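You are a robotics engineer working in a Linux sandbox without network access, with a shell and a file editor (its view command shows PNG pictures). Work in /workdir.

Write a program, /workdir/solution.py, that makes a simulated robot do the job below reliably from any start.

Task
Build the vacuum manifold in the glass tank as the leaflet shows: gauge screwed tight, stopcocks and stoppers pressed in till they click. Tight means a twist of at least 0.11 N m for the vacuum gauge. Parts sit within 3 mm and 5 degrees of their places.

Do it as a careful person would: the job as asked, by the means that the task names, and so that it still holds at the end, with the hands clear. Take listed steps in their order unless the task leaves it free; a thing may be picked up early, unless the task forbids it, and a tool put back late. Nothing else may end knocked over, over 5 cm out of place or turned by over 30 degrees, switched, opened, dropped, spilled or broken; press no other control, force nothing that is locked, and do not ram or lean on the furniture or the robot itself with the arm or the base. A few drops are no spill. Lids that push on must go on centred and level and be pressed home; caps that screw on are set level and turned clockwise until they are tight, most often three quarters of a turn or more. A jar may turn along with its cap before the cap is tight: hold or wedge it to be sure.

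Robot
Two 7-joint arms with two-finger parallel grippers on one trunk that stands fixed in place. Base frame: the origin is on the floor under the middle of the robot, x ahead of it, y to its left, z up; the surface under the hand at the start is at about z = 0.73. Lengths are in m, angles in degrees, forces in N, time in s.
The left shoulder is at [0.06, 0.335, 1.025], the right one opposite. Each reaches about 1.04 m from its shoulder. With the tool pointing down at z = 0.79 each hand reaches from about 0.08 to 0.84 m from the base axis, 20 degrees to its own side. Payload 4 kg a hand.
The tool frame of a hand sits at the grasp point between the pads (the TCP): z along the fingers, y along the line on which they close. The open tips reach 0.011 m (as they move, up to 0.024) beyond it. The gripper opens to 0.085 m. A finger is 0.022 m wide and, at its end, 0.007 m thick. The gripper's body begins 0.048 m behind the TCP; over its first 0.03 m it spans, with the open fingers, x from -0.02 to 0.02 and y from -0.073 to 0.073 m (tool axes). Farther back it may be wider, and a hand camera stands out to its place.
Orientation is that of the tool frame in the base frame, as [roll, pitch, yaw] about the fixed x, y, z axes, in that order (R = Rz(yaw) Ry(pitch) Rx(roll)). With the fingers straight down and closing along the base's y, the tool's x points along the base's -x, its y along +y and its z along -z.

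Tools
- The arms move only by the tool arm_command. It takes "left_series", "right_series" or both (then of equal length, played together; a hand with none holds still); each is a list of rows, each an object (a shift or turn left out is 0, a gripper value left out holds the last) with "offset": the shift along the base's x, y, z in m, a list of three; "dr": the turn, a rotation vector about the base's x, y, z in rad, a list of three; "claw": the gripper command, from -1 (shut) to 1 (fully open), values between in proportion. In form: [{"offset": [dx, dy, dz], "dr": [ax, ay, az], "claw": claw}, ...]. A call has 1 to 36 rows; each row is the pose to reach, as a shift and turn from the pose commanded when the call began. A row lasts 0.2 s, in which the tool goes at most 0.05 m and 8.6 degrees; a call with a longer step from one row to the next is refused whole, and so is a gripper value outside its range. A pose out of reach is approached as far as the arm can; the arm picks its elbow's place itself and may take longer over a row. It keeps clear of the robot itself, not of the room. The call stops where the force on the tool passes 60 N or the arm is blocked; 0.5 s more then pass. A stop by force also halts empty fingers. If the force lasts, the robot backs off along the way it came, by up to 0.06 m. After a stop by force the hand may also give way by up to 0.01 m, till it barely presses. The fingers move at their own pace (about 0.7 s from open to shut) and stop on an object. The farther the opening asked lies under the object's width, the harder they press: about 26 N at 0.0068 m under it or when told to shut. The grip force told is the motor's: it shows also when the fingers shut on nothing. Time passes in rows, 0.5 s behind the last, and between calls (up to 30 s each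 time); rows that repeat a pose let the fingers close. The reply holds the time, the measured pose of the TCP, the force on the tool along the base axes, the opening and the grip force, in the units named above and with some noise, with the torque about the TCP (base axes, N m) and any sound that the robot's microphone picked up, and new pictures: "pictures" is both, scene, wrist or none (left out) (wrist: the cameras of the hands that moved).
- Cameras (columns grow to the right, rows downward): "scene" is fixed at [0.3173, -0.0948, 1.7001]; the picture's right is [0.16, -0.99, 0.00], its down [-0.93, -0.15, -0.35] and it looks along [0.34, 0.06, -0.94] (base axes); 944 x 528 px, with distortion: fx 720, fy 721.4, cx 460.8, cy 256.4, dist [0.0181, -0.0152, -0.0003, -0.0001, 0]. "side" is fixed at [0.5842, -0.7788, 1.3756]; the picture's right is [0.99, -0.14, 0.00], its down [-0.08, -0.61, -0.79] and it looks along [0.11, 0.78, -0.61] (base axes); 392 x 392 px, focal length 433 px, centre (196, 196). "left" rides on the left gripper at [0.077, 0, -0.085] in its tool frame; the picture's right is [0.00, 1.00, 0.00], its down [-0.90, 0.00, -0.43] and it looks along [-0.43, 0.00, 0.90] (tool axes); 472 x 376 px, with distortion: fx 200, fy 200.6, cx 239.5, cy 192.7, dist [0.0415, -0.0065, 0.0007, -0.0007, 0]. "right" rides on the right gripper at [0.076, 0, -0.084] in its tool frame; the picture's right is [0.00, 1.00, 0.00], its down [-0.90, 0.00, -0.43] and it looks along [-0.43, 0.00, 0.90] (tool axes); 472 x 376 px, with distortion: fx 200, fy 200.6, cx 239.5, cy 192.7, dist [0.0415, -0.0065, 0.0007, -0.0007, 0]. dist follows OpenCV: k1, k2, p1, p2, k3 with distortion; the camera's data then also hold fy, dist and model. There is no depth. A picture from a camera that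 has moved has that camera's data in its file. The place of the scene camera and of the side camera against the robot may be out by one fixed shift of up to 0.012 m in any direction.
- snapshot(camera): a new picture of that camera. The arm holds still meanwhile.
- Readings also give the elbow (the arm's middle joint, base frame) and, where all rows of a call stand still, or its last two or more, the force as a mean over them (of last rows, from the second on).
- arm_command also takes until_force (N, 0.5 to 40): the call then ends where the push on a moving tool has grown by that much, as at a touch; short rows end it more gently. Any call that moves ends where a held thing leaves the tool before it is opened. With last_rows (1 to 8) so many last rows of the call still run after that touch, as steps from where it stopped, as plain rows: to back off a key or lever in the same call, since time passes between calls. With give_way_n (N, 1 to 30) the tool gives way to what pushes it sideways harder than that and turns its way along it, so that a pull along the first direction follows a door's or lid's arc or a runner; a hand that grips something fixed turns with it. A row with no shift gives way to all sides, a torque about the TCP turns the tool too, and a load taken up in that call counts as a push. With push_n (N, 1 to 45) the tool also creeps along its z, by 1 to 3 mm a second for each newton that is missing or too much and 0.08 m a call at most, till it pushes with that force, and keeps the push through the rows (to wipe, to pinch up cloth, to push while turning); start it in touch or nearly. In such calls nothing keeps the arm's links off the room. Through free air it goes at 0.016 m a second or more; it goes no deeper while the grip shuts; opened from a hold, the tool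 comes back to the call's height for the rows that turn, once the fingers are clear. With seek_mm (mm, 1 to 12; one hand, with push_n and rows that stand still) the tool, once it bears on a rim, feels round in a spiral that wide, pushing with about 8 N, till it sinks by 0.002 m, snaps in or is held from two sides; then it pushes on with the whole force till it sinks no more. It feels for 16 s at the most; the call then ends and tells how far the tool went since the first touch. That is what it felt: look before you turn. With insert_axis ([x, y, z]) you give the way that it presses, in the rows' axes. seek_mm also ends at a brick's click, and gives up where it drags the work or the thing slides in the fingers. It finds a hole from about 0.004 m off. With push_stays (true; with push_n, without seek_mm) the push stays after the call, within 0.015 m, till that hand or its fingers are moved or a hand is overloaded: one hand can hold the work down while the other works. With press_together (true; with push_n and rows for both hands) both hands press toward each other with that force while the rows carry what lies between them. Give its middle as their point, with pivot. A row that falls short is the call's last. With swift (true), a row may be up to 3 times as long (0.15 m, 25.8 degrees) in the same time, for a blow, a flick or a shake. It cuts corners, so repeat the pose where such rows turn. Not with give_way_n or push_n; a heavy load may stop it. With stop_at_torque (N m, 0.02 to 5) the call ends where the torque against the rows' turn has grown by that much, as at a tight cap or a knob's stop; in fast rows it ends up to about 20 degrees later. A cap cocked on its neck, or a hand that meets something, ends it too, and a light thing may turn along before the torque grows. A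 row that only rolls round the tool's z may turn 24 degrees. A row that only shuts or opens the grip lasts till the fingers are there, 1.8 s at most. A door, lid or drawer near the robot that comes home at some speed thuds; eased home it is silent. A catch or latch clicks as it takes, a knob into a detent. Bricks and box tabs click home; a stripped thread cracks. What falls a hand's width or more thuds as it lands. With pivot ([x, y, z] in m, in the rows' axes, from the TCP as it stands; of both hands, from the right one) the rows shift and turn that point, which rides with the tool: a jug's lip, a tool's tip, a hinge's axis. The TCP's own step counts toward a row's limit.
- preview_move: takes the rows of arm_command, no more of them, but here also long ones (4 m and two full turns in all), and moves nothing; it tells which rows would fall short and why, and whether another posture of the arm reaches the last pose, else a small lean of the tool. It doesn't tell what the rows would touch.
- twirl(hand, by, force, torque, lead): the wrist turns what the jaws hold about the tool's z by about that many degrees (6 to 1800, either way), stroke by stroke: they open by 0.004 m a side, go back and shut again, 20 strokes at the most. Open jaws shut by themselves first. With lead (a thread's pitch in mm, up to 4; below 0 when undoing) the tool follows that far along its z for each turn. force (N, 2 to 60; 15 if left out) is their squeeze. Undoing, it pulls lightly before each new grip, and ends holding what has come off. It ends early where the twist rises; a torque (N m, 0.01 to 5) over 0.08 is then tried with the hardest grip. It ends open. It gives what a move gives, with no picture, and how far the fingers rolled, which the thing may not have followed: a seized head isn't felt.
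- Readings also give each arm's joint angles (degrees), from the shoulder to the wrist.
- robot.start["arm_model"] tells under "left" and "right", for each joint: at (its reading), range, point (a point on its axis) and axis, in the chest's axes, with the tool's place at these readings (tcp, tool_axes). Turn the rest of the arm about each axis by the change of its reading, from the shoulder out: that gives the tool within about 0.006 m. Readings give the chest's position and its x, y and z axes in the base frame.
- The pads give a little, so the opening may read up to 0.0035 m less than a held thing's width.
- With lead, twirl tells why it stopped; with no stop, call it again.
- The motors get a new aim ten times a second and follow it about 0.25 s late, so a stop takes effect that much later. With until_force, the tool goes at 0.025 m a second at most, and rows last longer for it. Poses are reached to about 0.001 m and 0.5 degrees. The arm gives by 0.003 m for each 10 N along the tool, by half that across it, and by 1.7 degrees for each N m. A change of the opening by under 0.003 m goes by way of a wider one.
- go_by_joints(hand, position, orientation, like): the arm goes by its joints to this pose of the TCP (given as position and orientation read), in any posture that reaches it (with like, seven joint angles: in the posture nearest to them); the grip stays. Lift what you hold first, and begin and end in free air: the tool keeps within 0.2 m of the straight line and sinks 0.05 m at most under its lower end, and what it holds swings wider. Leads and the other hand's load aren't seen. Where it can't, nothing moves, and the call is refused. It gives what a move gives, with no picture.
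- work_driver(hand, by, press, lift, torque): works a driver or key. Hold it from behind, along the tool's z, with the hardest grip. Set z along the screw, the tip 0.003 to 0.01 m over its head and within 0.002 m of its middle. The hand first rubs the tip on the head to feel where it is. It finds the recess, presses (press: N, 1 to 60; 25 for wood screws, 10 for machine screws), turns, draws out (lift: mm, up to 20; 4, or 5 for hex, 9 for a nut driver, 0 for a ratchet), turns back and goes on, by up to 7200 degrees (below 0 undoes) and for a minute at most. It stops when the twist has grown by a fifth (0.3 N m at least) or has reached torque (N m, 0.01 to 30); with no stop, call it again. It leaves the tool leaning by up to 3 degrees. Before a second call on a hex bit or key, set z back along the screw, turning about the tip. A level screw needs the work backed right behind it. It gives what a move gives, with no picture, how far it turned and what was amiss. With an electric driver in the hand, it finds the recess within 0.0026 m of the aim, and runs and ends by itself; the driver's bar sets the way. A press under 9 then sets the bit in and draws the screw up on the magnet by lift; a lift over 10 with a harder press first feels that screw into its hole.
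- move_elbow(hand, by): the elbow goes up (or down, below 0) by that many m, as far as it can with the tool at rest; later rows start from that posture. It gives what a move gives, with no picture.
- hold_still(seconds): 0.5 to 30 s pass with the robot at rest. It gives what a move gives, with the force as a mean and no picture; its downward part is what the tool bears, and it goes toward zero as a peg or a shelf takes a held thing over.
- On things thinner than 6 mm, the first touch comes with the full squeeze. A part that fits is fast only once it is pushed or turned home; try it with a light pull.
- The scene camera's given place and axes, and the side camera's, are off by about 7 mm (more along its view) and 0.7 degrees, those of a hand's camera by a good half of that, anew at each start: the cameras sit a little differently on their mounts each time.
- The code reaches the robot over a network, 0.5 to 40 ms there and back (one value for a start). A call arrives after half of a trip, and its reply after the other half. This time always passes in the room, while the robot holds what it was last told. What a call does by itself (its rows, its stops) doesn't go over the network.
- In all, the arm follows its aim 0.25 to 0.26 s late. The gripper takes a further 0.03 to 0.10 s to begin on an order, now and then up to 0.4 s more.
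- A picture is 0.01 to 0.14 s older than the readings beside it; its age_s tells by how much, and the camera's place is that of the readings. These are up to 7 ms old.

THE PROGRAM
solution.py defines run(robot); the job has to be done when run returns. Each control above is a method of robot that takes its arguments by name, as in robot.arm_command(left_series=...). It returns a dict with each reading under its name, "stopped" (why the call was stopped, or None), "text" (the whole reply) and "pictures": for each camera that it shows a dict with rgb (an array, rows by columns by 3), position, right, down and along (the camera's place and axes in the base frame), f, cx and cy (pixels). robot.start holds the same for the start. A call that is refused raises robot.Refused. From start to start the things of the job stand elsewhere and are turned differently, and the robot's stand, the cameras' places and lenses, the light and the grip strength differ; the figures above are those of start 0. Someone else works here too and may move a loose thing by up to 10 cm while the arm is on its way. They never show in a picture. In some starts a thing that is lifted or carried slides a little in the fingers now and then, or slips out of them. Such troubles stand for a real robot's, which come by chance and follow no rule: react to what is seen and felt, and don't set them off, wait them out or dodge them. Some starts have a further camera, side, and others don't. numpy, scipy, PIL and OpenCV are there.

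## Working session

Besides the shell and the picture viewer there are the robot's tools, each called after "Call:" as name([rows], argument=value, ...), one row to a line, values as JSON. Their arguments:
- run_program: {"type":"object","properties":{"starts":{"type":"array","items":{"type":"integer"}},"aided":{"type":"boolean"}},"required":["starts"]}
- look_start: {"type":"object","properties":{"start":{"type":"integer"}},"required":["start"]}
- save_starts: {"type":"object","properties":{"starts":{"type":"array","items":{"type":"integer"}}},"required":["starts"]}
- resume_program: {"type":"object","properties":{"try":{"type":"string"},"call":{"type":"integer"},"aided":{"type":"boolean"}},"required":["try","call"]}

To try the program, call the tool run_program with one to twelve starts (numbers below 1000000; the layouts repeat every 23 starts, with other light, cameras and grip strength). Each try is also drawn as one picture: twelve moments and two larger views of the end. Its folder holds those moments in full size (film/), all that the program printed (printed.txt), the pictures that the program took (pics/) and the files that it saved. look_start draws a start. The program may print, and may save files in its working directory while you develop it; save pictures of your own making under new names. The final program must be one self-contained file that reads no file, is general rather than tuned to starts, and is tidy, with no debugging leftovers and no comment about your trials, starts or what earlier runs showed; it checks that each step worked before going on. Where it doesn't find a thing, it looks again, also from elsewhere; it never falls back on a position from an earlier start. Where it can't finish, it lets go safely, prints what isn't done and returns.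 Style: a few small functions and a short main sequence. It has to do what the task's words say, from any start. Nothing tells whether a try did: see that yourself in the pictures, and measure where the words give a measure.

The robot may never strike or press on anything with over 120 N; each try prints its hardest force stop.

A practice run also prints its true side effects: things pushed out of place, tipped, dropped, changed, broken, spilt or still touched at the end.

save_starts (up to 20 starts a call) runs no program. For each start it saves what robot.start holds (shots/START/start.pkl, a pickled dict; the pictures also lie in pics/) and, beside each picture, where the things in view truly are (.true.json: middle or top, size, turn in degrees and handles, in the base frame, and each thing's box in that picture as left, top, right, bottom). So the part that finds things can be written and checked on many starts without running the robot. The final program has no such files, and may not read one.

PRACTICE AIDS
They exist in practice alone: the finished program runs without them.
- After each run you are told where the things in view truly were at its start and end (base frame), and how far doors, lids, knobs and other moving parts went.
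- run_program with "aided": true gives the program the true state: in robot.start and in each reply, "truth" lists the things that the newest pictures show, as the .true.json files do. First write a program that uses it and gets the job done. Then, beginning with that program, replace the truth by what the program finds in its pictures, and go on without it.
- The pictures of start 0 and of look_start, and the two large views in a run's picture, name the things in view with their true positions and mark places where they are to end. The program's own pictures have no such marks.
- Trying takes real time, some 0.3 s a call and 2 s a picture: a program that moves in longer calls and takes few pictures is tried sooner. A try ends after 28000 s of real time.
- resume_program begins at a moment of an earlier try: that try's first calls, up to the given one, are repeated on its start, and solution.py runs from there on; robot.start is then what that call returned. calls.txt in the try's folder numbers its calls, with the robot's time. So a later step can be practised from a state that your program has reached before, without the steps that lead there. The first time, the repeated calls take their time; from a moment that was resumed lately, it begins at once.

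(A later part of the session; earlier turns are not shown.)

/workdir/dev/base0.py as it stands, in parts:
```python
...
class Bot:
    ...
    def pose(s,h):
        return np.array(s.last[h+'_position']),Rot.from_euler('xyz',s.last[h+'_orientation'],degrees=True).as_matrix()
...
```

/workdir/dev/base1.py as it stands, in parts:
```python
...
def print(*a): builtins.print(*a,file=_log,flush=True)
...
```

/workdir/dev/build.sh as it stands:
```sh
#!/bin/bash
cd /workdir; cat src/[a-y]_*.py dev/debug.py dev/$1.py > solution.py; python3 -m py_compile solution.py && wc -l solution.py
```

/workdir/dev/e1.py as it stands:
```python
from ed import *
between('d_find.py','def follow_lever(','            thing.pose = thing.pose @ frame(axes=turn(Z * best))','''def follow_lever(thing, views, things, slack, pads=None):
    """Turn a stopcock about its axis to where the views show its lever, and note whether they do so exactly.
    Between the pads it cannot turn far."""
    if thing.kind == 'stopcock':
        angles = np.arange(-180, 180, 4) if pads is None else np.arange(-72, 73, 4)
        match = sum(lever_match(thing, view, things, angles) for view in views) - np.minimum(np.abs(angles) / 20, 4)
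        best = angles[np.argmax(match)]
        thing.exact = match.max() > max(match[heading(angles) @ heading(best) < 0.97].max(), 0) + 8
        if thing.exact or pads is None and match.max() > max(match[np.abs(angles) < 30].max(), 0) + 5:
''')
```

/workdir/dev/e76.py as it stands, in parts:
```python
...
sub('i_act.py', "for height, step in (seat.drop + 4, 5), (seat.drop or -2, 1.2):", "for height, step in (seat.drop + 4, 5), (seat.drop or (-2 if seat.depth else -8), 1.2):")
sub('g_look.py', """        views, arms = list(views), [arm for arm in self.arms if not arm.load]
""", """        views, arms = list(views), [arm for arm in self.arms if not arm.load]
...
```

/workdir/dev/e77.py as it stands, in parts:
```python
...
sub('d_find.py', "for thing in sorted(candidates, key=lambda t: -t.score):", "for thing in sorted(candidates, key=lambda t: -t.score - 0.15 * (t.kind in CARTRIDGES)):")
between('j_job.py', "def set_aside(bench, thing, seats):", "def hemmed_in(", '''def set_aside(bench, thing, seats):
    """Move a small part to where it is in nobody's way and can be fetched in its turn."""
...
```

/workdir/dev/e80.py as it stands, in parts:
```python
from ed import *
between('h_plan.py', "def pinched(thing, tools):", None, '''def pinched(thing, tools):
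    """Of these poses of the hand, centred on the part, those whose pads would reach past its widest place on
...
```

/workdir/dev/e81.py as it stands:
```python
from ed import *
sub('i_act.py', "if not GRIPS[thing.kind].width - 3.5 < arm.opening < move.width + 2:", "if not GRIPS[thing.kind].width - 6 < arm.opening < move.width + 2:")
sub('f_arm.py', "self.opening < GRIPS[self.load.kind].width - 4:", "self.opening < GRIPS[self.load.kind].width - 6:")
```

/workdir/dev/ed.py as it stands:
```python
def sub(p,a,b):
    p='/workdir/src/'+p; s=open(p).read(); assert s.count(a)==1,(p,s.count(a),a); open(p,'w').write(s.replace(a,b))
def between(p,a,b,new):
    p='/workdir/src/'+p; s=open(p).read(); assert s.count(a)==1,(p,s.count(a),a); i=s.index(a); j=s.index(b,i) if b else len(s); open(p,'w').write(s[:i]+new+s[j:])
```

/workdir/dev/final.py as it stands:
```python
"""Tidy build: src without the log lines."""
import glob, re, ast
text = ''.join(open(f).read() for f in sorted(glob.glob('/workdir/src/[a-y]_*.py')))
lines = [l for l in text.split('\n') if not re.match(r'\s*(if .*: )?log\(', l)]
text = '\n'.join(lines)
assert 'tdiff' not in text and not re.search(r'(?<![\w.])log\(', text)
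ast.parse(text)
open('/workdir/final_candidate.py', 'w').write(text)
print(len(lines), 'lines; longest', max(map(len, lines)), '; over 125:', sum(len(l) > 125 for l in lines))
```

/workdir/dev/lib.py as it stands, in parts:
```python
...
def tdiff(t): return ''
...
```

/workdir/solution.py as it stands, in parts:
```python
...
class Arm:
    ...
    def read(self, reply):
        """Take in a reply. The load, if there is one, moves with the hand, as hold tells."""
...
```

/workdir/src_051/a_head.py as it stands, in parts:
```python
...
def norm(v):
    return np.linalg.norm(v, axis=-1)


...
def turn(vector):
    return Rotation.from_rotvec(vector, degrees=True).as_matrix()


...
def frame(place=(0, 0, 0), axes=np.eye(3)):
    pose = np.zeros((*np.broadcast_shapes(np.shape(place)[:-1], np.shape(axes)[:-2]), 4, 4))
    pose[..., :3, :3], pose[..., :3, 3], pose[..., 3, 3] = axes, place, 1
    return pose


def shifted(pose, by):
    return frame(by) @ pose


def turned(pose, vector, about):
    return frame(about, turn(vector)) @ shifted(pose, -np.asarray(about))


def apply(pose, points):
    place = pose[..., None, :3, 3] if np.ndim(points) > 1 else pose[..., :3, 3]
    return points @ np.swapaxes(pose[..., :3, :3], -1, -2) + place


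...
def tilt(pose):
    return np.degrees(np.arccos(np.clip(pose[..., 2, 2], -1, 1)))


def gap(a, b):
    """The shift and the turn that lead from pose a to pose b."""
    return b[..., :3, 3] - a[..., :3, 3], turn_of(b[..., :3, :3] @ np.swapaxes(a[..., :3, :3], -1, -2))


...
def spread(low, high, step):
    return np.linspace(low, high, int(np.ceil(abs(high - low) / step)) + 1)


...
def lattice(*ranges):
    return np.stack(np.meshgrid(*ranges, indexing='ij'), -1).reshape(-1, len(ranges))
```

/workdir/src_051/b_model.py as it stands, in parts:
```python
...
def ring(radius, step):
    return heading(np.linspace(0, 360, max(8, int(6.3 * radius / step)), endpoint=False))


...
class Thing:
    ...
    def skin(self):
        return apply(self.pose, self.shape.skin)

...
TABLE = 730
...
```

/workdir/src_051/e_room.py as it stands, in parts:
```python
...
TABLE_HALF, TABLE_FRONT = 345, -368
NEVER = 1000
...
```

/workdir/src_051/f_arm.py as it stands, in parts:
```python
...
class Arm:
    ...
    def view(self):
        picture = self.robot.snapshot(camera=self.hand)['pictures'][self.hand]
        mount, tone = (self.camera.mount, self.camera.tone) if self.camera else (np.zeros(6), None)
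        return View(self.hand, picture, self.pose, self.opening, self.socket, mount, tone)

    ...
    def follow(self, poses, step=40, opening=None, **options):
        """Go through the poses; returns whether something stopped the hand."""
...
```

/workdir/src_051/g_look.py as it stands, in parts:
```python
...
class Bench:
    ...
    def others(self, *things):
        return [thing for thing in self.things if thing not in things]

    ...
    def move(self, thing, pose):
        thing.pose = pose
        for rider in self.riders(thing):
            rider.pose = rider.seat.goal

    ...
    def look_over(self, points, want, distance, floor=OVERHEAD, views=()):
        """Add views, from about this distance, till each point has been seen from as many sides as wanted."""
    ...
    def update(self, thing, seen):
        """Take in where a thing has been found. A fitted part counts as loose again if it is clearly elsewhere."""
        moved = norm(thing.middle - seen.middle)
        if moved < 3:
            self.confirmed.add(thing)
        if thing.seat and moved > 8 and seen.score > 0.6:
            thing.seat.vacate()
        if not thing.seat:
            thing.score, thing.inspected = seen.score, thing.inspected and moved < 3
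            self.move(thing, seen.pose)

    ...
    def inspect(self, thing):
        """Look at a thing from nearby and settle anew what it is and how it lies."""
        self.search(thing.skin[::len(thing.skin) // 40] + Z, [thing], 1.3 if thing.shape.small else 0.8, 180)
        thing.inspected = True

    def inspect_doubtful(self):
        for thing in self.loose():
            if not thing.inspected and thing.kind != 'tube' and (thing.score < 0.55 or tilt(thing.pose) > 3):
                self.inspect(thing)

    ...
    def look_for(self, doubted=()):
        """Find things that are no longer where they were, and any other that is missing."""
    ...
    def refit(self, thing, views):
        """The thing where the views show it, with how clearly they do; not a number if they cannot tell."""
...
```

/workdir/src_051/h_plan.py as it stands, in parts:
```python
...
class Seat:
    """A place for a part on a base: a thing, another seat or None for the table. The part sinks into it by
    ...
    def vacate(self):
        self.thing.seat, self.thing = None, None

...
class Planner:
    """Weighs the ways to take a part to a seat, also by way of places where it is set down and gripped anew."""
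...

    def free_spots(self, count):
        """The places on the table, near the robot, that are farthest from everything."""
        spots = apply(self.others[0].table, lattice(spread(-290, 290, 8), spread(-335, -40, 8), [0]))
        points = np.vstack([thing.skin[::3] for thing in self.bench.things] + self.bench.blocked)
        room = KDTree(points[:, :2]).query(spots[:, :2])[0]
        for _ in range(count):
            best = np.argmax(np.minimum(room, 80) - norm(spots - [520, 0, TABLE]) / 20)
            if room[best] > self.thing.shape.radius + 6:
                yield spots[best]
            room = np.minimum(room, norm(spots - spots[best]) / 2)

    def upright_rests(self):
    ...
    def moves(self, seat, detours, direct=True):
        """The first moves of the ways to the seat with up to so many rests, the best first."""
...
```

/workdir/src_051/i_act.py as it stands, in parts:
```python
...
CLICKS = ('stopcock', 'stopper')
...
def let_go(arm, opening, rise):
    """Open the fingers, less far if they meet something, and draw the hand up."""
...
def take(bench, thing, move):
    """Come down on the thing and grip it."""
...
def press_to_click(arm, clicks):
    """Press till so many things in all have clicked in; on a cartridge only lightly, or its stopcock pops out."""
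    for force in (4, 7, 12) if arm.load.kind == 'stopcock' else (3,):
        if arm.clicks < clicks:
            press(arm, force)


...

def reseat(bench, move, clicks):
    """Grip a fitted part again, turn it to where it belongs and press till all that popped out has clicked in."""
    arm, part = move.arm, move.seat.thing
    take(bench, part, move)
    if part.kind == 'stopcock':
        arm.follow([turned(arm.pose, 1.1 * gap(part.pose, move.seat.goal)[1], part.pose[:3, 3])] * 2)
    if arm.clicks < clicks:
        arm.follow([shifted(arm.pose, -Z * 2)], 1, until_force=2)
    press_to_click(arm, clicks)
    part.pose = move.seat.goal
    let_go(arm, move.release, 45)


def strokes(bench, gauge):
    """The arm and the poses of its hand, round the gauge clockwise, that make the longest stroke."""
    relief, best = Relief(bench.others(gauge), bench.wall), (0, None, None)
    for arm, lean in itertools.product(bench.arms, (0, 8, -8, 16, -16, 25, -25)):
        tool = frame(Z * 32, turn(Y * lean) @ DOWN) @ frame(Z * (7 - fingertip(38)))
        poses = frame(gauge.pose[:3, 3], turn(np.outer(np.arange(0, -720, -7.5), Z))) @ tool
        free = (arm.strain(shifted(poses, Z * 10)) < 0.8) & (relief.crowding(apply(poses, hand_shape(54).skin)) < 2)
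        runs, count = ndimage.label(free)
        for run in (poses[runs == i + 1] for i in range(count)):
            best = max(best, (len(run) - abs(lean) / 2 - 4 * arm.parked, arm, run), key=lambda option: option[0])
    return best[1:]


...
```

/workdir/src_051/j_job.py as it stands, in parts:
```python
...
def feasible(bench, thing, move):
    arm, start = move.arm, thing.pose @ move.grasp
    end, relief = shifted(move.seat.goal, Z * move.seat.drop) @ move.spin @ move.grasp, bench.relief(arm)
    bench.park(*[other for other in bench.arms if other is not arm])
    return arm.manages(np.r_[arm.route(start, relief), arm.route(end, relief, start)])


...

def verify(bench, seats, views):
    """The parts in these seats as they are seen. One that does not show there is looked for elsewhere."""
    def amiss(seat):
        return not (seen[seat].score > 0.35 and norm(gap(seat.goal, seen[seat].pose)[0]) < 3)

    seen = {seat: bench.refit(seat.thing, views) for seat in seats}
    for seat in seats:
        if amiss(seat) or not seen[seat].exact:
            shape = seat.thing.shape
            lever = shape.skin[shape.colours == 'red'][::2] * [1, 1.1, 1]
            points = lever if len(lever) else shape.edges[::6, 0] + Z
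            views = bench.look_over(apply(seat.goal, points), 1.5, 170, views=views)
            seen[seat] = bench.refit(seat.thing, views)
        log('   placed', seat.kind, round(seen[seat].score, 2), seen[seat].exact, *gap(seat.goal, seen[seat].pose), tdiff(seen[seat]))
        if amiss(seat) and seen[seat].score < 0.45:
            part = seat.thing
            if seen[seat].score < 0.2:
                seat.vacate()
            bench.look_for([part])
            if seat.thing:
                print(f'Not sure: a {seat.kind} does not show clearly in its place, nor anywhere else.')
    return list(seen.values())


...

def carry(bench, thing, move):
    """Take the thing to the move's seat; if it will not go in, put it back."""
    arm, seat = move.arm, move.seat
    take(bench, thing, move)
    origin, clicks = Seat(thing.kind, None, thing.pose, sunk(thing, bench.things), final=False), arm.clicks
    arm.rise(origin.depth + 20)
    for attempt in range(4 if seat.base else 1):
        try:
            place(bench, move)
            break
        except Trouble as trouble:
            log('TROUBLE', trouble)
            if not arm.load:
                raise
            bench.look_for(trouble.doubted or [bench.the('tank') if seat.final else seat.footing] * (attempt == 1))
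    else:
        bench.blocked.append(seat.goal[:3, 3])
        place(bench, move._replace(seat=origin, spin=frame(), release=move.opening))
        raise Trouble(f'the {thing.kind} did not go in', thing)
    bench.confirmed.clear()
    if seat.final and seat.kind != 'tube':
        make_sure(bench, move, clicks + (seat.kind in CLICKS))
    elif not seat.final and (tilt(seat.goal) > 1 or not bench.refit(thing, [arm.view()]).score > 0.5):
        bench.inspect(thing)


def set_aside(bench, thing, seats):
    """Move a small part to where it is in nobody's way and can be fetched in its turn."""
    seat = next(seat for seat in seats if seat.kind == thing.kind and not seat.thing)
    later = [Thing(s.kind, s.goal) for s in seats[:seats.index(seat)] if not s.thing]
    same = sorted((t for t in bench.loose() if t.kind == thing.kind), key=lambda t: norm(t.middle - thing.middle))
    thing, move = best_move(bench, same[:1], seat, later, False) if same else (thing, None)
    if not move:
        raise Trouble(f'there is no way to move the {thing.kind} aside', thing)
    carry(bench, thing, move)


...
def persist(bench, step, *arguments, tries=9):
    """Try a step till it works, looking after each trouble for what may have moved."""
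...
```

```bash
cd /workdir/dev; cat >> e1.py <<'E'
sub('g_look.py',"            thing.score, thing.inspected = seen.score, thing.inspected and moved < 3\n","            thing.score, thing.exact, thing.inspected = seen.score, seen.exact, thing.inspected and moved < 3\n")
sub('g_look.py',"            if not thing.inspected and thing.kind != 'tube' and (thing.score < 0.55 or tilt(thing.pose) > 3):\n","            plain = thing.score >= 0.55 and thing.exact and tilt(thing.pose) <= 3\n            if not (plain or thing.inspected or thing.kind == 'tube'):\n")
between('i_act.py','def reseat(','def strokes(','''def reseat(bench, part, move, clicks):
    """Grip a fitted part again, turn it to the move's seat and press till all that popped out has clicked in."""
    arm = move.arm
    take(bench, part, move)
    if part.kind == 'stopcock':
        angle = gap(part.pose, move.seat.goal)[1][2]
        angles = spread(0, angle + np.clip(angle / 10, -0.5, 0.5), 6)
        arm.follow(turned(arm.pose, np.outer([*angles, angles[-1]], Z), part.pose[:3, 3]))
    if arm.clicks < clicks:
        arm.follow([shifted(arm.pose, -Z * 2)], 1, until_force=2)
    press_to_click(arm, clicks)
    part.pose = move.seat.goal
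    let_go(arm, move.release, 45)


''')
between('j_job.py','def verify(','def carry(','''def telling_points(shape):
    """Sets of points to look at, one after the other, to tell how a fitted part sits."""
    lever = shape.skin[shape.colours == 'red'][::2] * [1, 1.1, 1]
    return [lever, ring(12, 3) * 12 + Z * 19] if len(lever) else [shape.edges[::6, 0] + Z]


def verify(bench, seats, views):
    """The parts in these seats as they are seen. One that does not show there is looked for elsewhere."""
    def amiss(seat):
        return not (seen[seat].score > 0.35 and norm(gap(seat.goal, seen[seat].pose)[0]) < 3)

    seen = {seat: bench.refit(seat.thing, views) for seat in seats}
    for seat in seats:
        for points in telling_points(seat.thing.shape):
            if amiss(seat) or not seen[seat].exact:
                views = bench.look_over(apply(seen[seat].pose, points), 1.5, 170, views=views)
                seen[seat] = bench.refit(seat.thing, views)
        log('   placed', seat.kind, round(seen[seat].score, 2), seen[seat].exact, *gap(seat.goal, seen[seat].pose), tdiff(seen[seat]))
        if amiss(seat) and seen[seat].score < 0.45:
            part = seat.thing
            if seen[seat].score < 0.2:
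                seat.vacate()
            bench.look_for([part])
            if seat.thing:
                print(f'Not sure: a {seat.kind} does not show clearly in its place, nor anywhere else.')
        elif not seen[seat].exact:
            print('Not sure: the lever of a stopcock does not show clearly.')
    return list(seen.values())


def regrip(bench, move, askew):
    """A move that grips a fitted part anew and turns it by this angle, or as much of it as one grip can do."""
    part, goal = move.seat.thing, move.seat.goal
    onward = Seat(part.kind, None, turned(goal, Z * (np.clip(askew, -40, 40) - askew), goal[:3, 3]))
    for other in itertools.islice(Planner(bench, part).moves(onward, 0), 12 * (part.kind == 'stopcock')):
        if other.arm is move.arm and feasible(bench, part, other):
            return other
    return move._replace(grasp=move.spin @ move.grasp, opening=move.release, seat=onward) if abs(askew) < 30 else None


def make_sure(bench, move, clicks):
    """See that the part just fitted sits right and that nothing has popped out; else press or turn it again."""
    arm, seat = move.arm, move.seat
    for allowed in (2, 2.5, 2.5, 3, 3, 3.5, 3.5, 4, 4.5):
        seen = verify(bench, [seat], [arm.view()])[0] if seat.thing else None
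        if not seat.thing:
            return
        askew = gap(seen.pose, seat.goal)[1][2] * (seat.kind == 'stopcock')
        if abs(askew) < (allowed if seen.exact else 20) and arm.clicks >= clicks:
            return
        seat.thing.pose = seen.pose
        again = regrip(bench, move, askew)
        if not again:
            break
        reseat(bench, seat.thing, again, clicks)
    print(f'Not done: a {seat.kind} is not squarely clicked in.')


''')
between('j_job.py',"        make_sure(bench, move, clicks + (seat.kind in CLICKS))",'def set_aside(','''        persist(bench, make_sure, move, clicks + (seat.kind in CLICKS), tries=4)
    elif not seat.final:
        seen = bench.refit(thing, [arm.view()])
        if not (tilt(seat.goal) < 1 and seen.score > 0.5 and seen.exact):
            bench.inspect(thing)


''')
between('h_plan.py','    def free_spots(','            if room[best]','''    def free_spots(self, count):
        """The places on the table, near the robot, that are farthest from everything and from its edges."""
        cells = lattice(spread(-290, 290, 8), spread(-335, -40, 8), [0])
        spots = apply(self.others[0].table, cells)
        inside = np.minimum(TABLE_HALF - np.abs(cells[:, 0]), cells[:, 1] - TABLE_FRONT)
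        handy = 0.4 * np.minimum(inside, 80) - norm(spots - [520, 0, TABLE]) / 20
        points = np.vstack([thing.skin[::3] for thing in self.bench.things] + self.bench.blocked)
        room = KDTree(points[:, :2]).query(spots[:, :2])[0]
        for _ in range(count):
            best = np.argmax(np.minimum(room, 80) + handy - NEVER * (room < self.thing.shape.radius + 6))
''')
E
python3 e1.py; sed -n '/def free_spots/,/def upright/p' ../src/h_plan.py; cat m2.py; cat res.sh; ls
```

```text
    def free_spots(self, count):
        """The places on the table, near the robot, that are farthest from everything and from its edges."""
        cells = lattice(spread(-290, 290, 8), spread(-335, -40, 8), [0])
        spots = apply(self.others[0].table, cells)
        inside = np.minimum(TABLE_HALF - np.abs(cells[:, 0]), cells[:, 1] - TABLE_FRONT)
        handy = 0.4 * np.minimum(inside, 80) - norm(spots - [520, 0, TABLE]) / 20
        points = np.vstack([thing.skin[::3] for thing in self.bench.things] + self.bench.blocked)
        room = KDTree(points[:, :2]).query(spots[:, :2])[0]
        for _ in range(count):
            best = np.argmax(np.minimum(room, 80) + handy - NEVER * (room < self.thing.shape.radius + 6))
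            if room[best] > self.thing.shape.radius + 6:
                yield spots[best]
            room = np.minimum(room, norm(spots - spots[best]) / 2)

    def upright_rests(self):
RESUME = None
_fill, _run = fill, run
def fill(bench, seat, seats):
    if not seat.thing: checkpoint(bench, seats)
    _fill(bench, seat, seats)
def patch(b, seats):
    for a in b.arms: a.__dict__.setdefault('clicks', 0)
    for t in b.things: t.__dict__.setdefault('exact', True)
    for s in seats: s.__dict__.setdefault('done', bool(s.thing))
def run(robot):
    spy = Spy(robot)
    try:
        if RESUME:
            b, seats = restore(RESUME, spy); patch(b, seats)
            if 'before' in globals(): before(b, seats)
            persist(b, assemble, seats, tries=2)
            for a in b.arms: b.park(a)
        else: _run(spy)
    except Exception: log(traceback.format_exc()); print('EXC', traceback.format_exc()[-200:])
    log('END'); print('real', round(time.time() - _t0)); save()
#!/bin/bash
# res.sh RUN CALL: build for resuming
d=/workdir/runs/$1; [ -d $d ] || d=$(ls -d /workdir/runs/$1* | head -1)
cd /workdir; bash dev/build.sh ${3:-m2}; sed -i "s#^RESUME = None#RESUME = '$d/ck_$2.gz'#" solution.py; grep "^RESUME" solution.py
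aid.py
base0.py
base1.py
build.sh
c1.py
dabs.py
dabsim.py
debug.py
det.sh
e1.py
e10.py
e11.py
e2.py
e3.py
e4.py
e5.py
e6.py
e7.py
e70.py
e71.py
e72.py
e73.py
e74.py
e75.py
e76.py
e77.py
e78.py
e79.py
e8.py
e80.py
e81.py
e9.py
ed.py
ends.py
final.py
fix6.pkl
k1.py
kin.npy
lg.sh
lib.py
lying.py
m1.py
m2.py
m_deep.py
m_gask.py
m_tmp.py
mosaic.py
net.sh
o0.txt
o1.txt
old_survey_solution.py
p1.py
p2.py
p3.py
p4.py
p5.py
p6.py
res.sh
scenes
sub.py
sum.sh
t1.py
t10.py
t11.py
t12.py
t13.py
t14.py
t15.py
t16.py
t17.py
t18.py
t19.py
t2.py
t20.py
t21.py
t22.py
t23.py
t24.py
t25.py
t26.py
t27.py
t3.py
t30.py
t31.py
t32.py
t33.py
t34.py
t4.py
t40.py
t41.py
t42.py
t43.py
t44.py
t45.py
t46.py
t47.py
t48.py
t49.py
t5.py
t50.py
t51.py
t52.py
t53.py
t54.py
t55.py
t56.py
t57.py
t58.py
t59.py
t6.py
t60.py
t61.py
t62.py
t63.py
t64.py
t65.py
t66.py
t67.py
t68.py
t69.py
t7.py
t70.py
t71.py
t72.py
t73.py
t74.py
t75.py
t76.py
t77.py
t78.py
t79.py
t8.py
t80.py
t81.py
t82.py
t83.py
t84.py
t85.py
t9.py
t90.py
t91.py
t92.py
tidy_051.py
tr.py
two.sh
v.py
vis0.py
x_deep.py
yaws.py
```

```bash
cd /workdir/dev; python3 - <<'E'
from ed import *
sub('j_job.py','apply(seen[seat].pose, points)','apply(seat.thing.pose, points)')
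E
grep -E "CHECKPOINT|MOVE" ../runs/050_start147/log.txt | cut -c1-120 | sed -n 16,40p
cp m2.py m_turn.py; cat >> m_turn.py <<'E'
_ms = make_sure
def before(b, seats):
    for s, a in zip([s for s in seats if s.kind == 'stopcock' and not s.thing], (170, -110, 75)):
        s.right = s.offset; s.offset = s.offset @ frame(axes=turn(Z * a))
    del seats[12:]
def make_sure(bench, move, clicks):
    s = move.seat
    if hasattr(s, 'right'): s.offset = s.right; del s.right; s.thing.pose = s.goal; log('SPOILT')
    _ms(bench, move, clicks)
def last_look(b, s): pass
E
```

```text
[238 359] MOVE gauge [447.9 -59.  750. ] 0 left 0.8 lean 0 open 59.7 59.7 to seat
[304 493] CHECKPOINT 304
[306 499] MOVE stopcock [ 444.6 -258.7  746.5] 0 right 0.5 lean 0 open 36.5 36.5 to seat
[342 541] CHECKPOINT 342
[343 541] MOVE stopcock [ 461.8 -157.5  746.5] 0 right 5.0 lean 0 open 36.5 36.5 to seat
[367 573] CHECKPOINT 367
[370 578] MOVE stopcock [ 590.2 -124.7  746.5] 0 left 7.1 lean 8 open 36.5 36.5 to seat
[396 614] CHECKPOINT 396
[399 619] MOVE stopcock [ 627.1 -320.4  746.5] 0 right 9.4 lean 25 open 36.5 36.5 to seat
[445 672] CHECKPOINT 445
[447 678] MOVE orange [865.8 322.9 764.9] 0 left 5.1 lean 25 open 41.4 41.4 to seat
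[469 708] CHECKPOINT 469
[470 708] MOVE green [759.  198.9 764.9] 0 left 2.8 lean 8 open 41.4 41.4 to seat
[492 738] CHECKPOINT 492
[493 738] MOVE purple [577.1 313.4 764.9] 0 left 1.6 lean 8 open 41.4 41.4 to seat
[518 772] CHECKPOINT 518
[519 772] MOVE yellow [757.7 284.3 764.9] 0 left 2.6 lean 8 open 41.4 41.4 to seat
[553 814] CHECKPOINT 553
[555 820] MOVE stopper [ 586.7 -218.8  739.3] 0 right 2.2 lean 0 open 39.8 39.8 to seat
[577 848] CHECKPOINT 577
[578 848] MOVE stopper [533.3  69.3 739.3] 0 right 4.3 lean 8 open 39.8 39.8 to seat
[599 879] CHECKPOINT 599
[600 879] MOVE stopper [ 844.1 -230.9  739.3] 0 right 8.2 lean 35 open 39.8 39.8 to seat
[623 909] CHECKPOINT 623
[624 909] MOVE stopper [ 721.6 -288.1  739.3] 0 right 9.2 lean 35 open 39.8 39.8 to seat
```

```bash
cd /workdir; bash dev/res.sh 050_start147 342 m_turn; python3 -c "import ast;ast.parse(open('solution.py').read())"
```

```text
2272 solution.py
RESUME = '/workdir/runs/050_start147/ck_342.gz'
```

Call:
resume_program(try="050_start147", call=342, aided=true)

```text
start 147: the program ran to its end; ended at 839 s after 241 calls; force stops 0; side effects: none; picture: runs/052_start147/film.png
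truly, at the start (base frame, m): manifold tank middle [0.662, 0.027, 0.778], turned 70.0 degrees; collecting rack middle [0.486, 0.251, 0.77], turned -81.0 degrees; tank gasket middle [0.532, 0.042, 0.735], turned -90.0 degrees; manifold cover middle [0.52, -0.195, 0.739], turned -90.0 degrees; collecting tube middle [0.652, 0.306, 0.771], turned -90.0 degrees; orange cartridge middle [0.866, 0.323, 0.765], turned 76.0 degrees; collecting tube middle [0.652, 0.27, 0.771], turned -90.0 degrees; green cartridge middle [0.759, 0.199, 0.765], turned 73.0 degrees; collecting tube middle [0.652, 0.234, 0.771], turned -90.0 degrees; purple cartridge middle [0.577, 0.314, 0.765], turned -161.0 degrees; collecting tube middle [0.652, 0.198, 0.771], turned -90.0 degrees; yellow cartridge middle [0.758, 0.285, 0.765], turned -47.0 degrees; vacuum gauge middle [0.448, -0.059, 0.75], turned 85.0 degrees; stopcock middle [0.592, -0.126, 0.746], turned 52.0 degrees; cartridge stopper middle [0.533, 0.069, 0.739], turned 159.0 degrees; stopcock middle [0.46, -0.159, 0.746], turned -49.0 degrees
truly, at the end (base frame, m): manifold tank middle [0.662, 0.027, 0.778], turned 70.0 degrees; collecting rack middle [0.663, 0.028, 0.782], turned -111.0 degrees; tank gasket middle [0.662, 0.027, 0.825], turned -111.0 degrees; manifold cover middle [0.662, 0.027, 0.835], turned -111.0 degrees; collecting tube middle [0.677, 0.066, 0.783], turned -7.0 degrees; orange cartridge middle [0.866, 0.323, 0.765], turned 76.0 degrees; collecting tube middle [0.648, -0.009, 0.783], turned -39.0 degrees; green cartridge middle [0.759, 0.199, 0.765], turned 73.0 degrees; collecting tube middle [0.689, 0.097, 0.783], turned -110.0 degrees; purple cartridge middle [0.577, 0.314, 0.765], turned -161.0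 degrees; collecting tube middle [0.636, -0.039, 0.783], turned -111.0 degrees; yellow cartridge middle [0.758, 0.285, 0.765], turned -47.0 degrees; vacuum gauge middle [0.662, 0.027, 0.856], turned 79.0 degrees; stopcock middle [0.678, 0.063, 0.852], turned 69.0 degrees; cartridge stopper middle [0.533, 0.069, 0.739], turned 159.0 degrees; stopcock middle [0.65, -0.011, 0.852], turned 68.0 degrees
real 572
```

```bash
cd /workdir; grep -E "MOVE|placed|TROUBLE|SPOILT|seen \* stopcock|heard|Traceback" runs/052_start147/log.txt | cut -c1-170; cat runs/052_start147/printed.txt
```

```text
[343 0] MOVE stopcock [ 461.8 -157.5  746.5] 0 right 5.7 lean 0 open 36.5 36.5 to seat
[345 548]    seen * stopcock 0.92 was 0.89 [-0.2 -0.   0. ] -1.1 T[ 0.5  0.2 -0.5] tilt 0 dyaw 1.9
[347 551]    seen * stopcock 0.85 was 0.89 [0.3 0.3 0. ] 0.8 T[ 0.2 -0.1 -0.5] tilt 0 dyaw 1.2
[368 578]    r arm 6 push_n=4 give_way_n=1 p [647.7 -10.3 884.4] w 15.0 F [-0.1, -1.1, 3.4] Mz 0.02 heard: snap
[370 580] SPOILT
[371 580]    placed stopcock 0.95 True [-0.1  0.1  0. ] [  0.    0.  170.4] T[-0.1 -0.1  0.5] tilt 0 dyaw 0.3
[374 583]    seen * stopcock 0.87 was 0.89 [-0.2  0.3  0. ] 0.1 T[ 0.1 -0.4  0.5] tilt 0 dyaw 0.2
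[379 589]    r arm 7 p [647.2 -10.3 885. ] w 13.9 F [-0.4, 0.0, 2.9] Mz 0.04 heard: pop
[380 590]    r arm 4 until_force=2 p [647.2 -10.4 884. ] w 13.9 F [1.3, 0.6, 1.2] Mz -0.02 heard: snap stopped in row 3 (right hand): the force on the tool changed
[383 593]    placed stopcock 0.94 True [-0.   0.1  0. ] [  0.    0.  135.4] T[-0.3 -0.2  0.5] tilt 0 dyaw -0.8
[386 596]    seen * stopcock 0.84 was 0.89 [-0.1  0.3  0. ] -2.1 T[-0.3 -0.5  0.5] tilt 0 dyaw 1.4
[395 607]    r arm 6 p [647.8  -9.6 876.1] w 14.9 F [0.8, 0.1, 2.7] Mz 0.0 heard: pop
[396 608]    r arm 4 until_force=2 p [647.5  -9.6 875.2] w 14.9 F [0.9, 0.6, 1.1] Mz -0.02 heard: snap stopped in row 4 (right hand): the force on the tool changed
[399 610]    placed stopcock 0.9 True [-0.4  0.1  0. ] [ 0.   0.  95.7] T[ 0.3 -0.3  0.5] tilt 0 dyaw 1.0
[402 613]    seen * stopcock 0.84 was 0.89 [0.4 0.1 0. ] -1.2 T[-0.2 -0.4  0.5] tilt 0 dyaw 2.2
[407 620]    r arm 6 p [648.3  -9.5 877.3] w 14.9 F [-1.1, 0.4, 2.1] Mz -0.02 heard: pop
[408 620]    r arm 4 until_force=2 p [648.2 -10.  876.4] w 14.9 F [-1.1, -0.2, 0.7] Mz 0.0 heard: snap stopped in row 2 (right hand): the force on the tool changed
[411 623]    placed stopcock 0.88 True [-0.1  0.4  0. ] [ 0.   0.  57.8] T[ 0.5 -0.6  0.5] tilt 0 dyaw -0.1
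[414 626]    seen * stopcock 0.82 was 0.89 [-0.1 -0.1  0. ] 0.9 T[ 0.6 -0.6  0.5] tilt 0 dyaw -1.0
[421 635]    r arm 7 p [646.8 -10.7 884.9] w 15.0 F [1.5, 1.2, 2.0] Mz 0.03 heard: pop
[422 636]    r arm 4 until_force=2 p [647.3 -10.3 884.1] w 15.0 F [1.0, 0.2, -0.5] Mz 0.01 heard: snap stopped in row 3 (right hand): the force on the tool changed
[425 638]    placed stopcock 0.75 True [-0.3  0.1  0. ] [ 0.   0.  16.3] T[ 0.1 -0.5  0.5] tilt 0 dyaw -0.7
[428 641]    seen * stopcock 0.94 was 0.89 [-0.1 -0.3  0. ] 0.5 T[ 0.2 -0.3  0.5] tilt 0 dyaw -1.2
[434 648]    r arm 4 p [647.8 -10.6 885.6] w 14.8 F [-0.4, 0.0, 1.9] Mz -0.04 heard: pop
[435 650]    r arm 4 until_force=2 p [647.1 -10.8 884.4] w 14.8 F [-0.1, 0.2, 0.1] Mz -0.01 heard: snap stopped in row 4 (right hand): the force on the tool changed
[438 652]    placed stopcock 0.92 True [-0.1 -0.   0. ] [ 0.   0.  -0.9] T[ 0.1 -0.6  0.5] tilt 0 dyaw -0.4
[441 658] MOVE stopcock [ 590.2 -124.7  746.5] 0 left 5.9 lean 8 open 36.5 36.5 to seat
[443 662]    seen * stopcock 0.88 was 0.86 [ 0.4 -0.3  0. ] -3.8 T[-0.7  0.7 -0.5] tilt 0 dyaw 1.5
[445 667]    seen * stopcock 0.66 was 0.86 [-0.2  0.4  0. ] 3.7 T[-0.6  0.2 -0.5] tilt 0 dyaw -2.1
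[460 689]    l arm 6 push_n=4 give_way_n=1 p [675.1  68.  884.1] w 14.6 F [-0.5, 0.7, 3.1] Mz -0.02 heard: snap
[462 692] SPOILT
[463 692]    placed stopcock 0.88 True [-0.3 -0.8  0. ] [  -0.    -0.  -108.6] T[0.  0.2 0.5] tilt 0 dyaw 1.4
[466 694]    seen * stopcock 0.75 was 0.86 [-0.5 -0.1  0. ] 2.1 T[0.5 0.4 0.5] tilt 0 dyaw -0.7
[473 703]    l arm 6 p [675.7  63.1 875.3] w 14.7 F [0.2, -0.3, 0.3] Mz 0.05 heard: pop
[474 704]    l arm 4 until_force=2 p [675.4  63.3 875.2] w 14.7 F [0.6, 0.0, 0.6] Mz 0.02 heard: snap stopped in row 3 (left hand): the force on the tool changed 
[477 707]    placed stopcock 0.77 True [-0.8 -1.   0. ] [  0.   0. -69.] T[-0.2  0.9  0.5] tilt 0 dyaw -0.2
[480 710]    seen * stopcock 0.71 was 0.86 [-0.2  0.2  0. ] -1.3 T[0.1 0.7 0.5] tilt 0 dyaw 1.1
[486 717]    l arm 7 p [674.9  64.9 885. ] w 14.5 F [0.5, 0.0, 0.4] Mz 0.0 heard: pop
[487 718]    l arm 4 until_force=2 p [675.3  64.4 884.8] w 14.5 F [0.9, -0.8, 1.4] Mz -0.02 heard: snap stopped in row 3 (left hand): the force on the tool changed 
[490 721]    placed stopcock 0.72 True [-0.9 -0.4  0. ] [  0.    0.  -28.4] T[ 0.2 -0.3  0.5] tilt 0 dyaw 0.2
[493 723]    seen * stopcock 0.72 was 0.86 [-0.5 -0.5  0. ] 2.5 T[0.6 0.1 0.5] tilt 0 dyaw -2.4
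[499 730]    l arm 1 p [674.5  64.3 885.4] w 14.0 F [-0.1, 0.1, 0.8] Mz -0.01 heard: pop
[500 731]    l arm 5 p [674.5  64.  885.7] w 14.0 F [3.7, 0.3, 0.5] Mz 0.0 heard: snap
[503 734]    placed stopcock 0.81 True [-1.1 -0.9  0. ] [ 0.   0.  -3.2] T[0.6 0.2 0.5] tilt 0 dyaw -1.1
[506 739]    seen * stopcock 0.88 was 0.86 [-0.   0.4  0. ] -0.9 T[ 0.6 -0.1  0.5] tilt 0 dyaw -0.2
[513 747]    l arm 2 p [675.7  65.5 885.5] w 14.9 F [-0.4, 0.2, 0.6] Mz 0.04 heard: pop
[515 750]    l arm 6 push_n=4 give_way_n=1 p [675.1  65.  884.3] w 14.9 F [0.3, 0.7, 3.5] Mz 0.02 heard: snap
[518 752]    placed stopcock 0.94 True [-1.  -0.3  0. ] [0.  0.  0.6] T[ 0.5 -0.5  0.5] tilt 0 dyaw -0.8
[521 757] MOVE stopcock [ 627.1 -320.4  746.5] 0 right 8.4 lean 25 open 36.5 36.5 to seat
[523 761]    seen * stopcock 0.88 was 0.93 [ 0.4 -0.3  0. ] -1.5 T?
[525 764]    seen * stopcock 0.87 was 0.93 [-0.1 -0.1  0. ] -3.9 T?
[543 792]    r arm 6 push_n=4 give_way_n=1 p [685.9  87.4 880.4] w 14.1 F [-0.9, -0.3, 4.8] Mz -0.02 heard: snap
[545 794] SPOILT
[546 794]    placed stopcock 0.87 True [-0.7 -0.5  0. ] [ 0.   0.  77.5] T?
[549 796]    seen * stopcock 0.8 was 0.93 [-0.   0.3  0. ] 0.7 T?
[556 806]    r arm 7 p [683.8  93.4 875.7] w 14.7 F [0.0, -0.2, 0.2] Mz 0.04 heard: pop
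[558 809]    r arm 6 push_n=4 give_way_n=1 p [683.7  93.2 875.7] w 14.7 F [-0.3, -1.1, 5.2] Mz 0.02 heard: snap
[561 812]    placed stopcock 0.8 True [-0.2 -0.6  0. ] [ 0.   0.  38.1] T?
[564 814]    seen * stopcock 0.99 was 0.93 [-0.2  0.1  0. ] -0.4 T?
[571 822]    placed stopcock 0.93 True [-0.  -0.4  0. ] [0.  0.  3.8] T?
[574 826]    seen * stopcock 0.79 was 0.93 [0.2 0.2 0. ] 0.3 T?
[578 830]    r arm 2 p [685.3  90.3 883.9] w 14.9 F [0.7, -0.8, 0.1] Mz -0.01 heard: pop
[579 832]    r arm 4 until_force=2 p [685.3  89.8 884. ] w 14.9 F [-0.4, 1.3, 0.8] Mz 0.02 heard: snap stopped in row 4 (right hand): the force on the tool changed
[582 834]    placed stopcock 0.9 True [-0.3 -0.1  0. ] [ 0.   0.  -1.9] T?
real 572
```

```bash
cd /workdir; python3 dev/final.py && cp final_candidate.py dev/tidy_052.py; bash dev/build.sh m2; grep "^RESUME" solution.py
```

```text
2164 lines; longest 120 ; over 125: 0
2262 solution.py
RESUME = None
```

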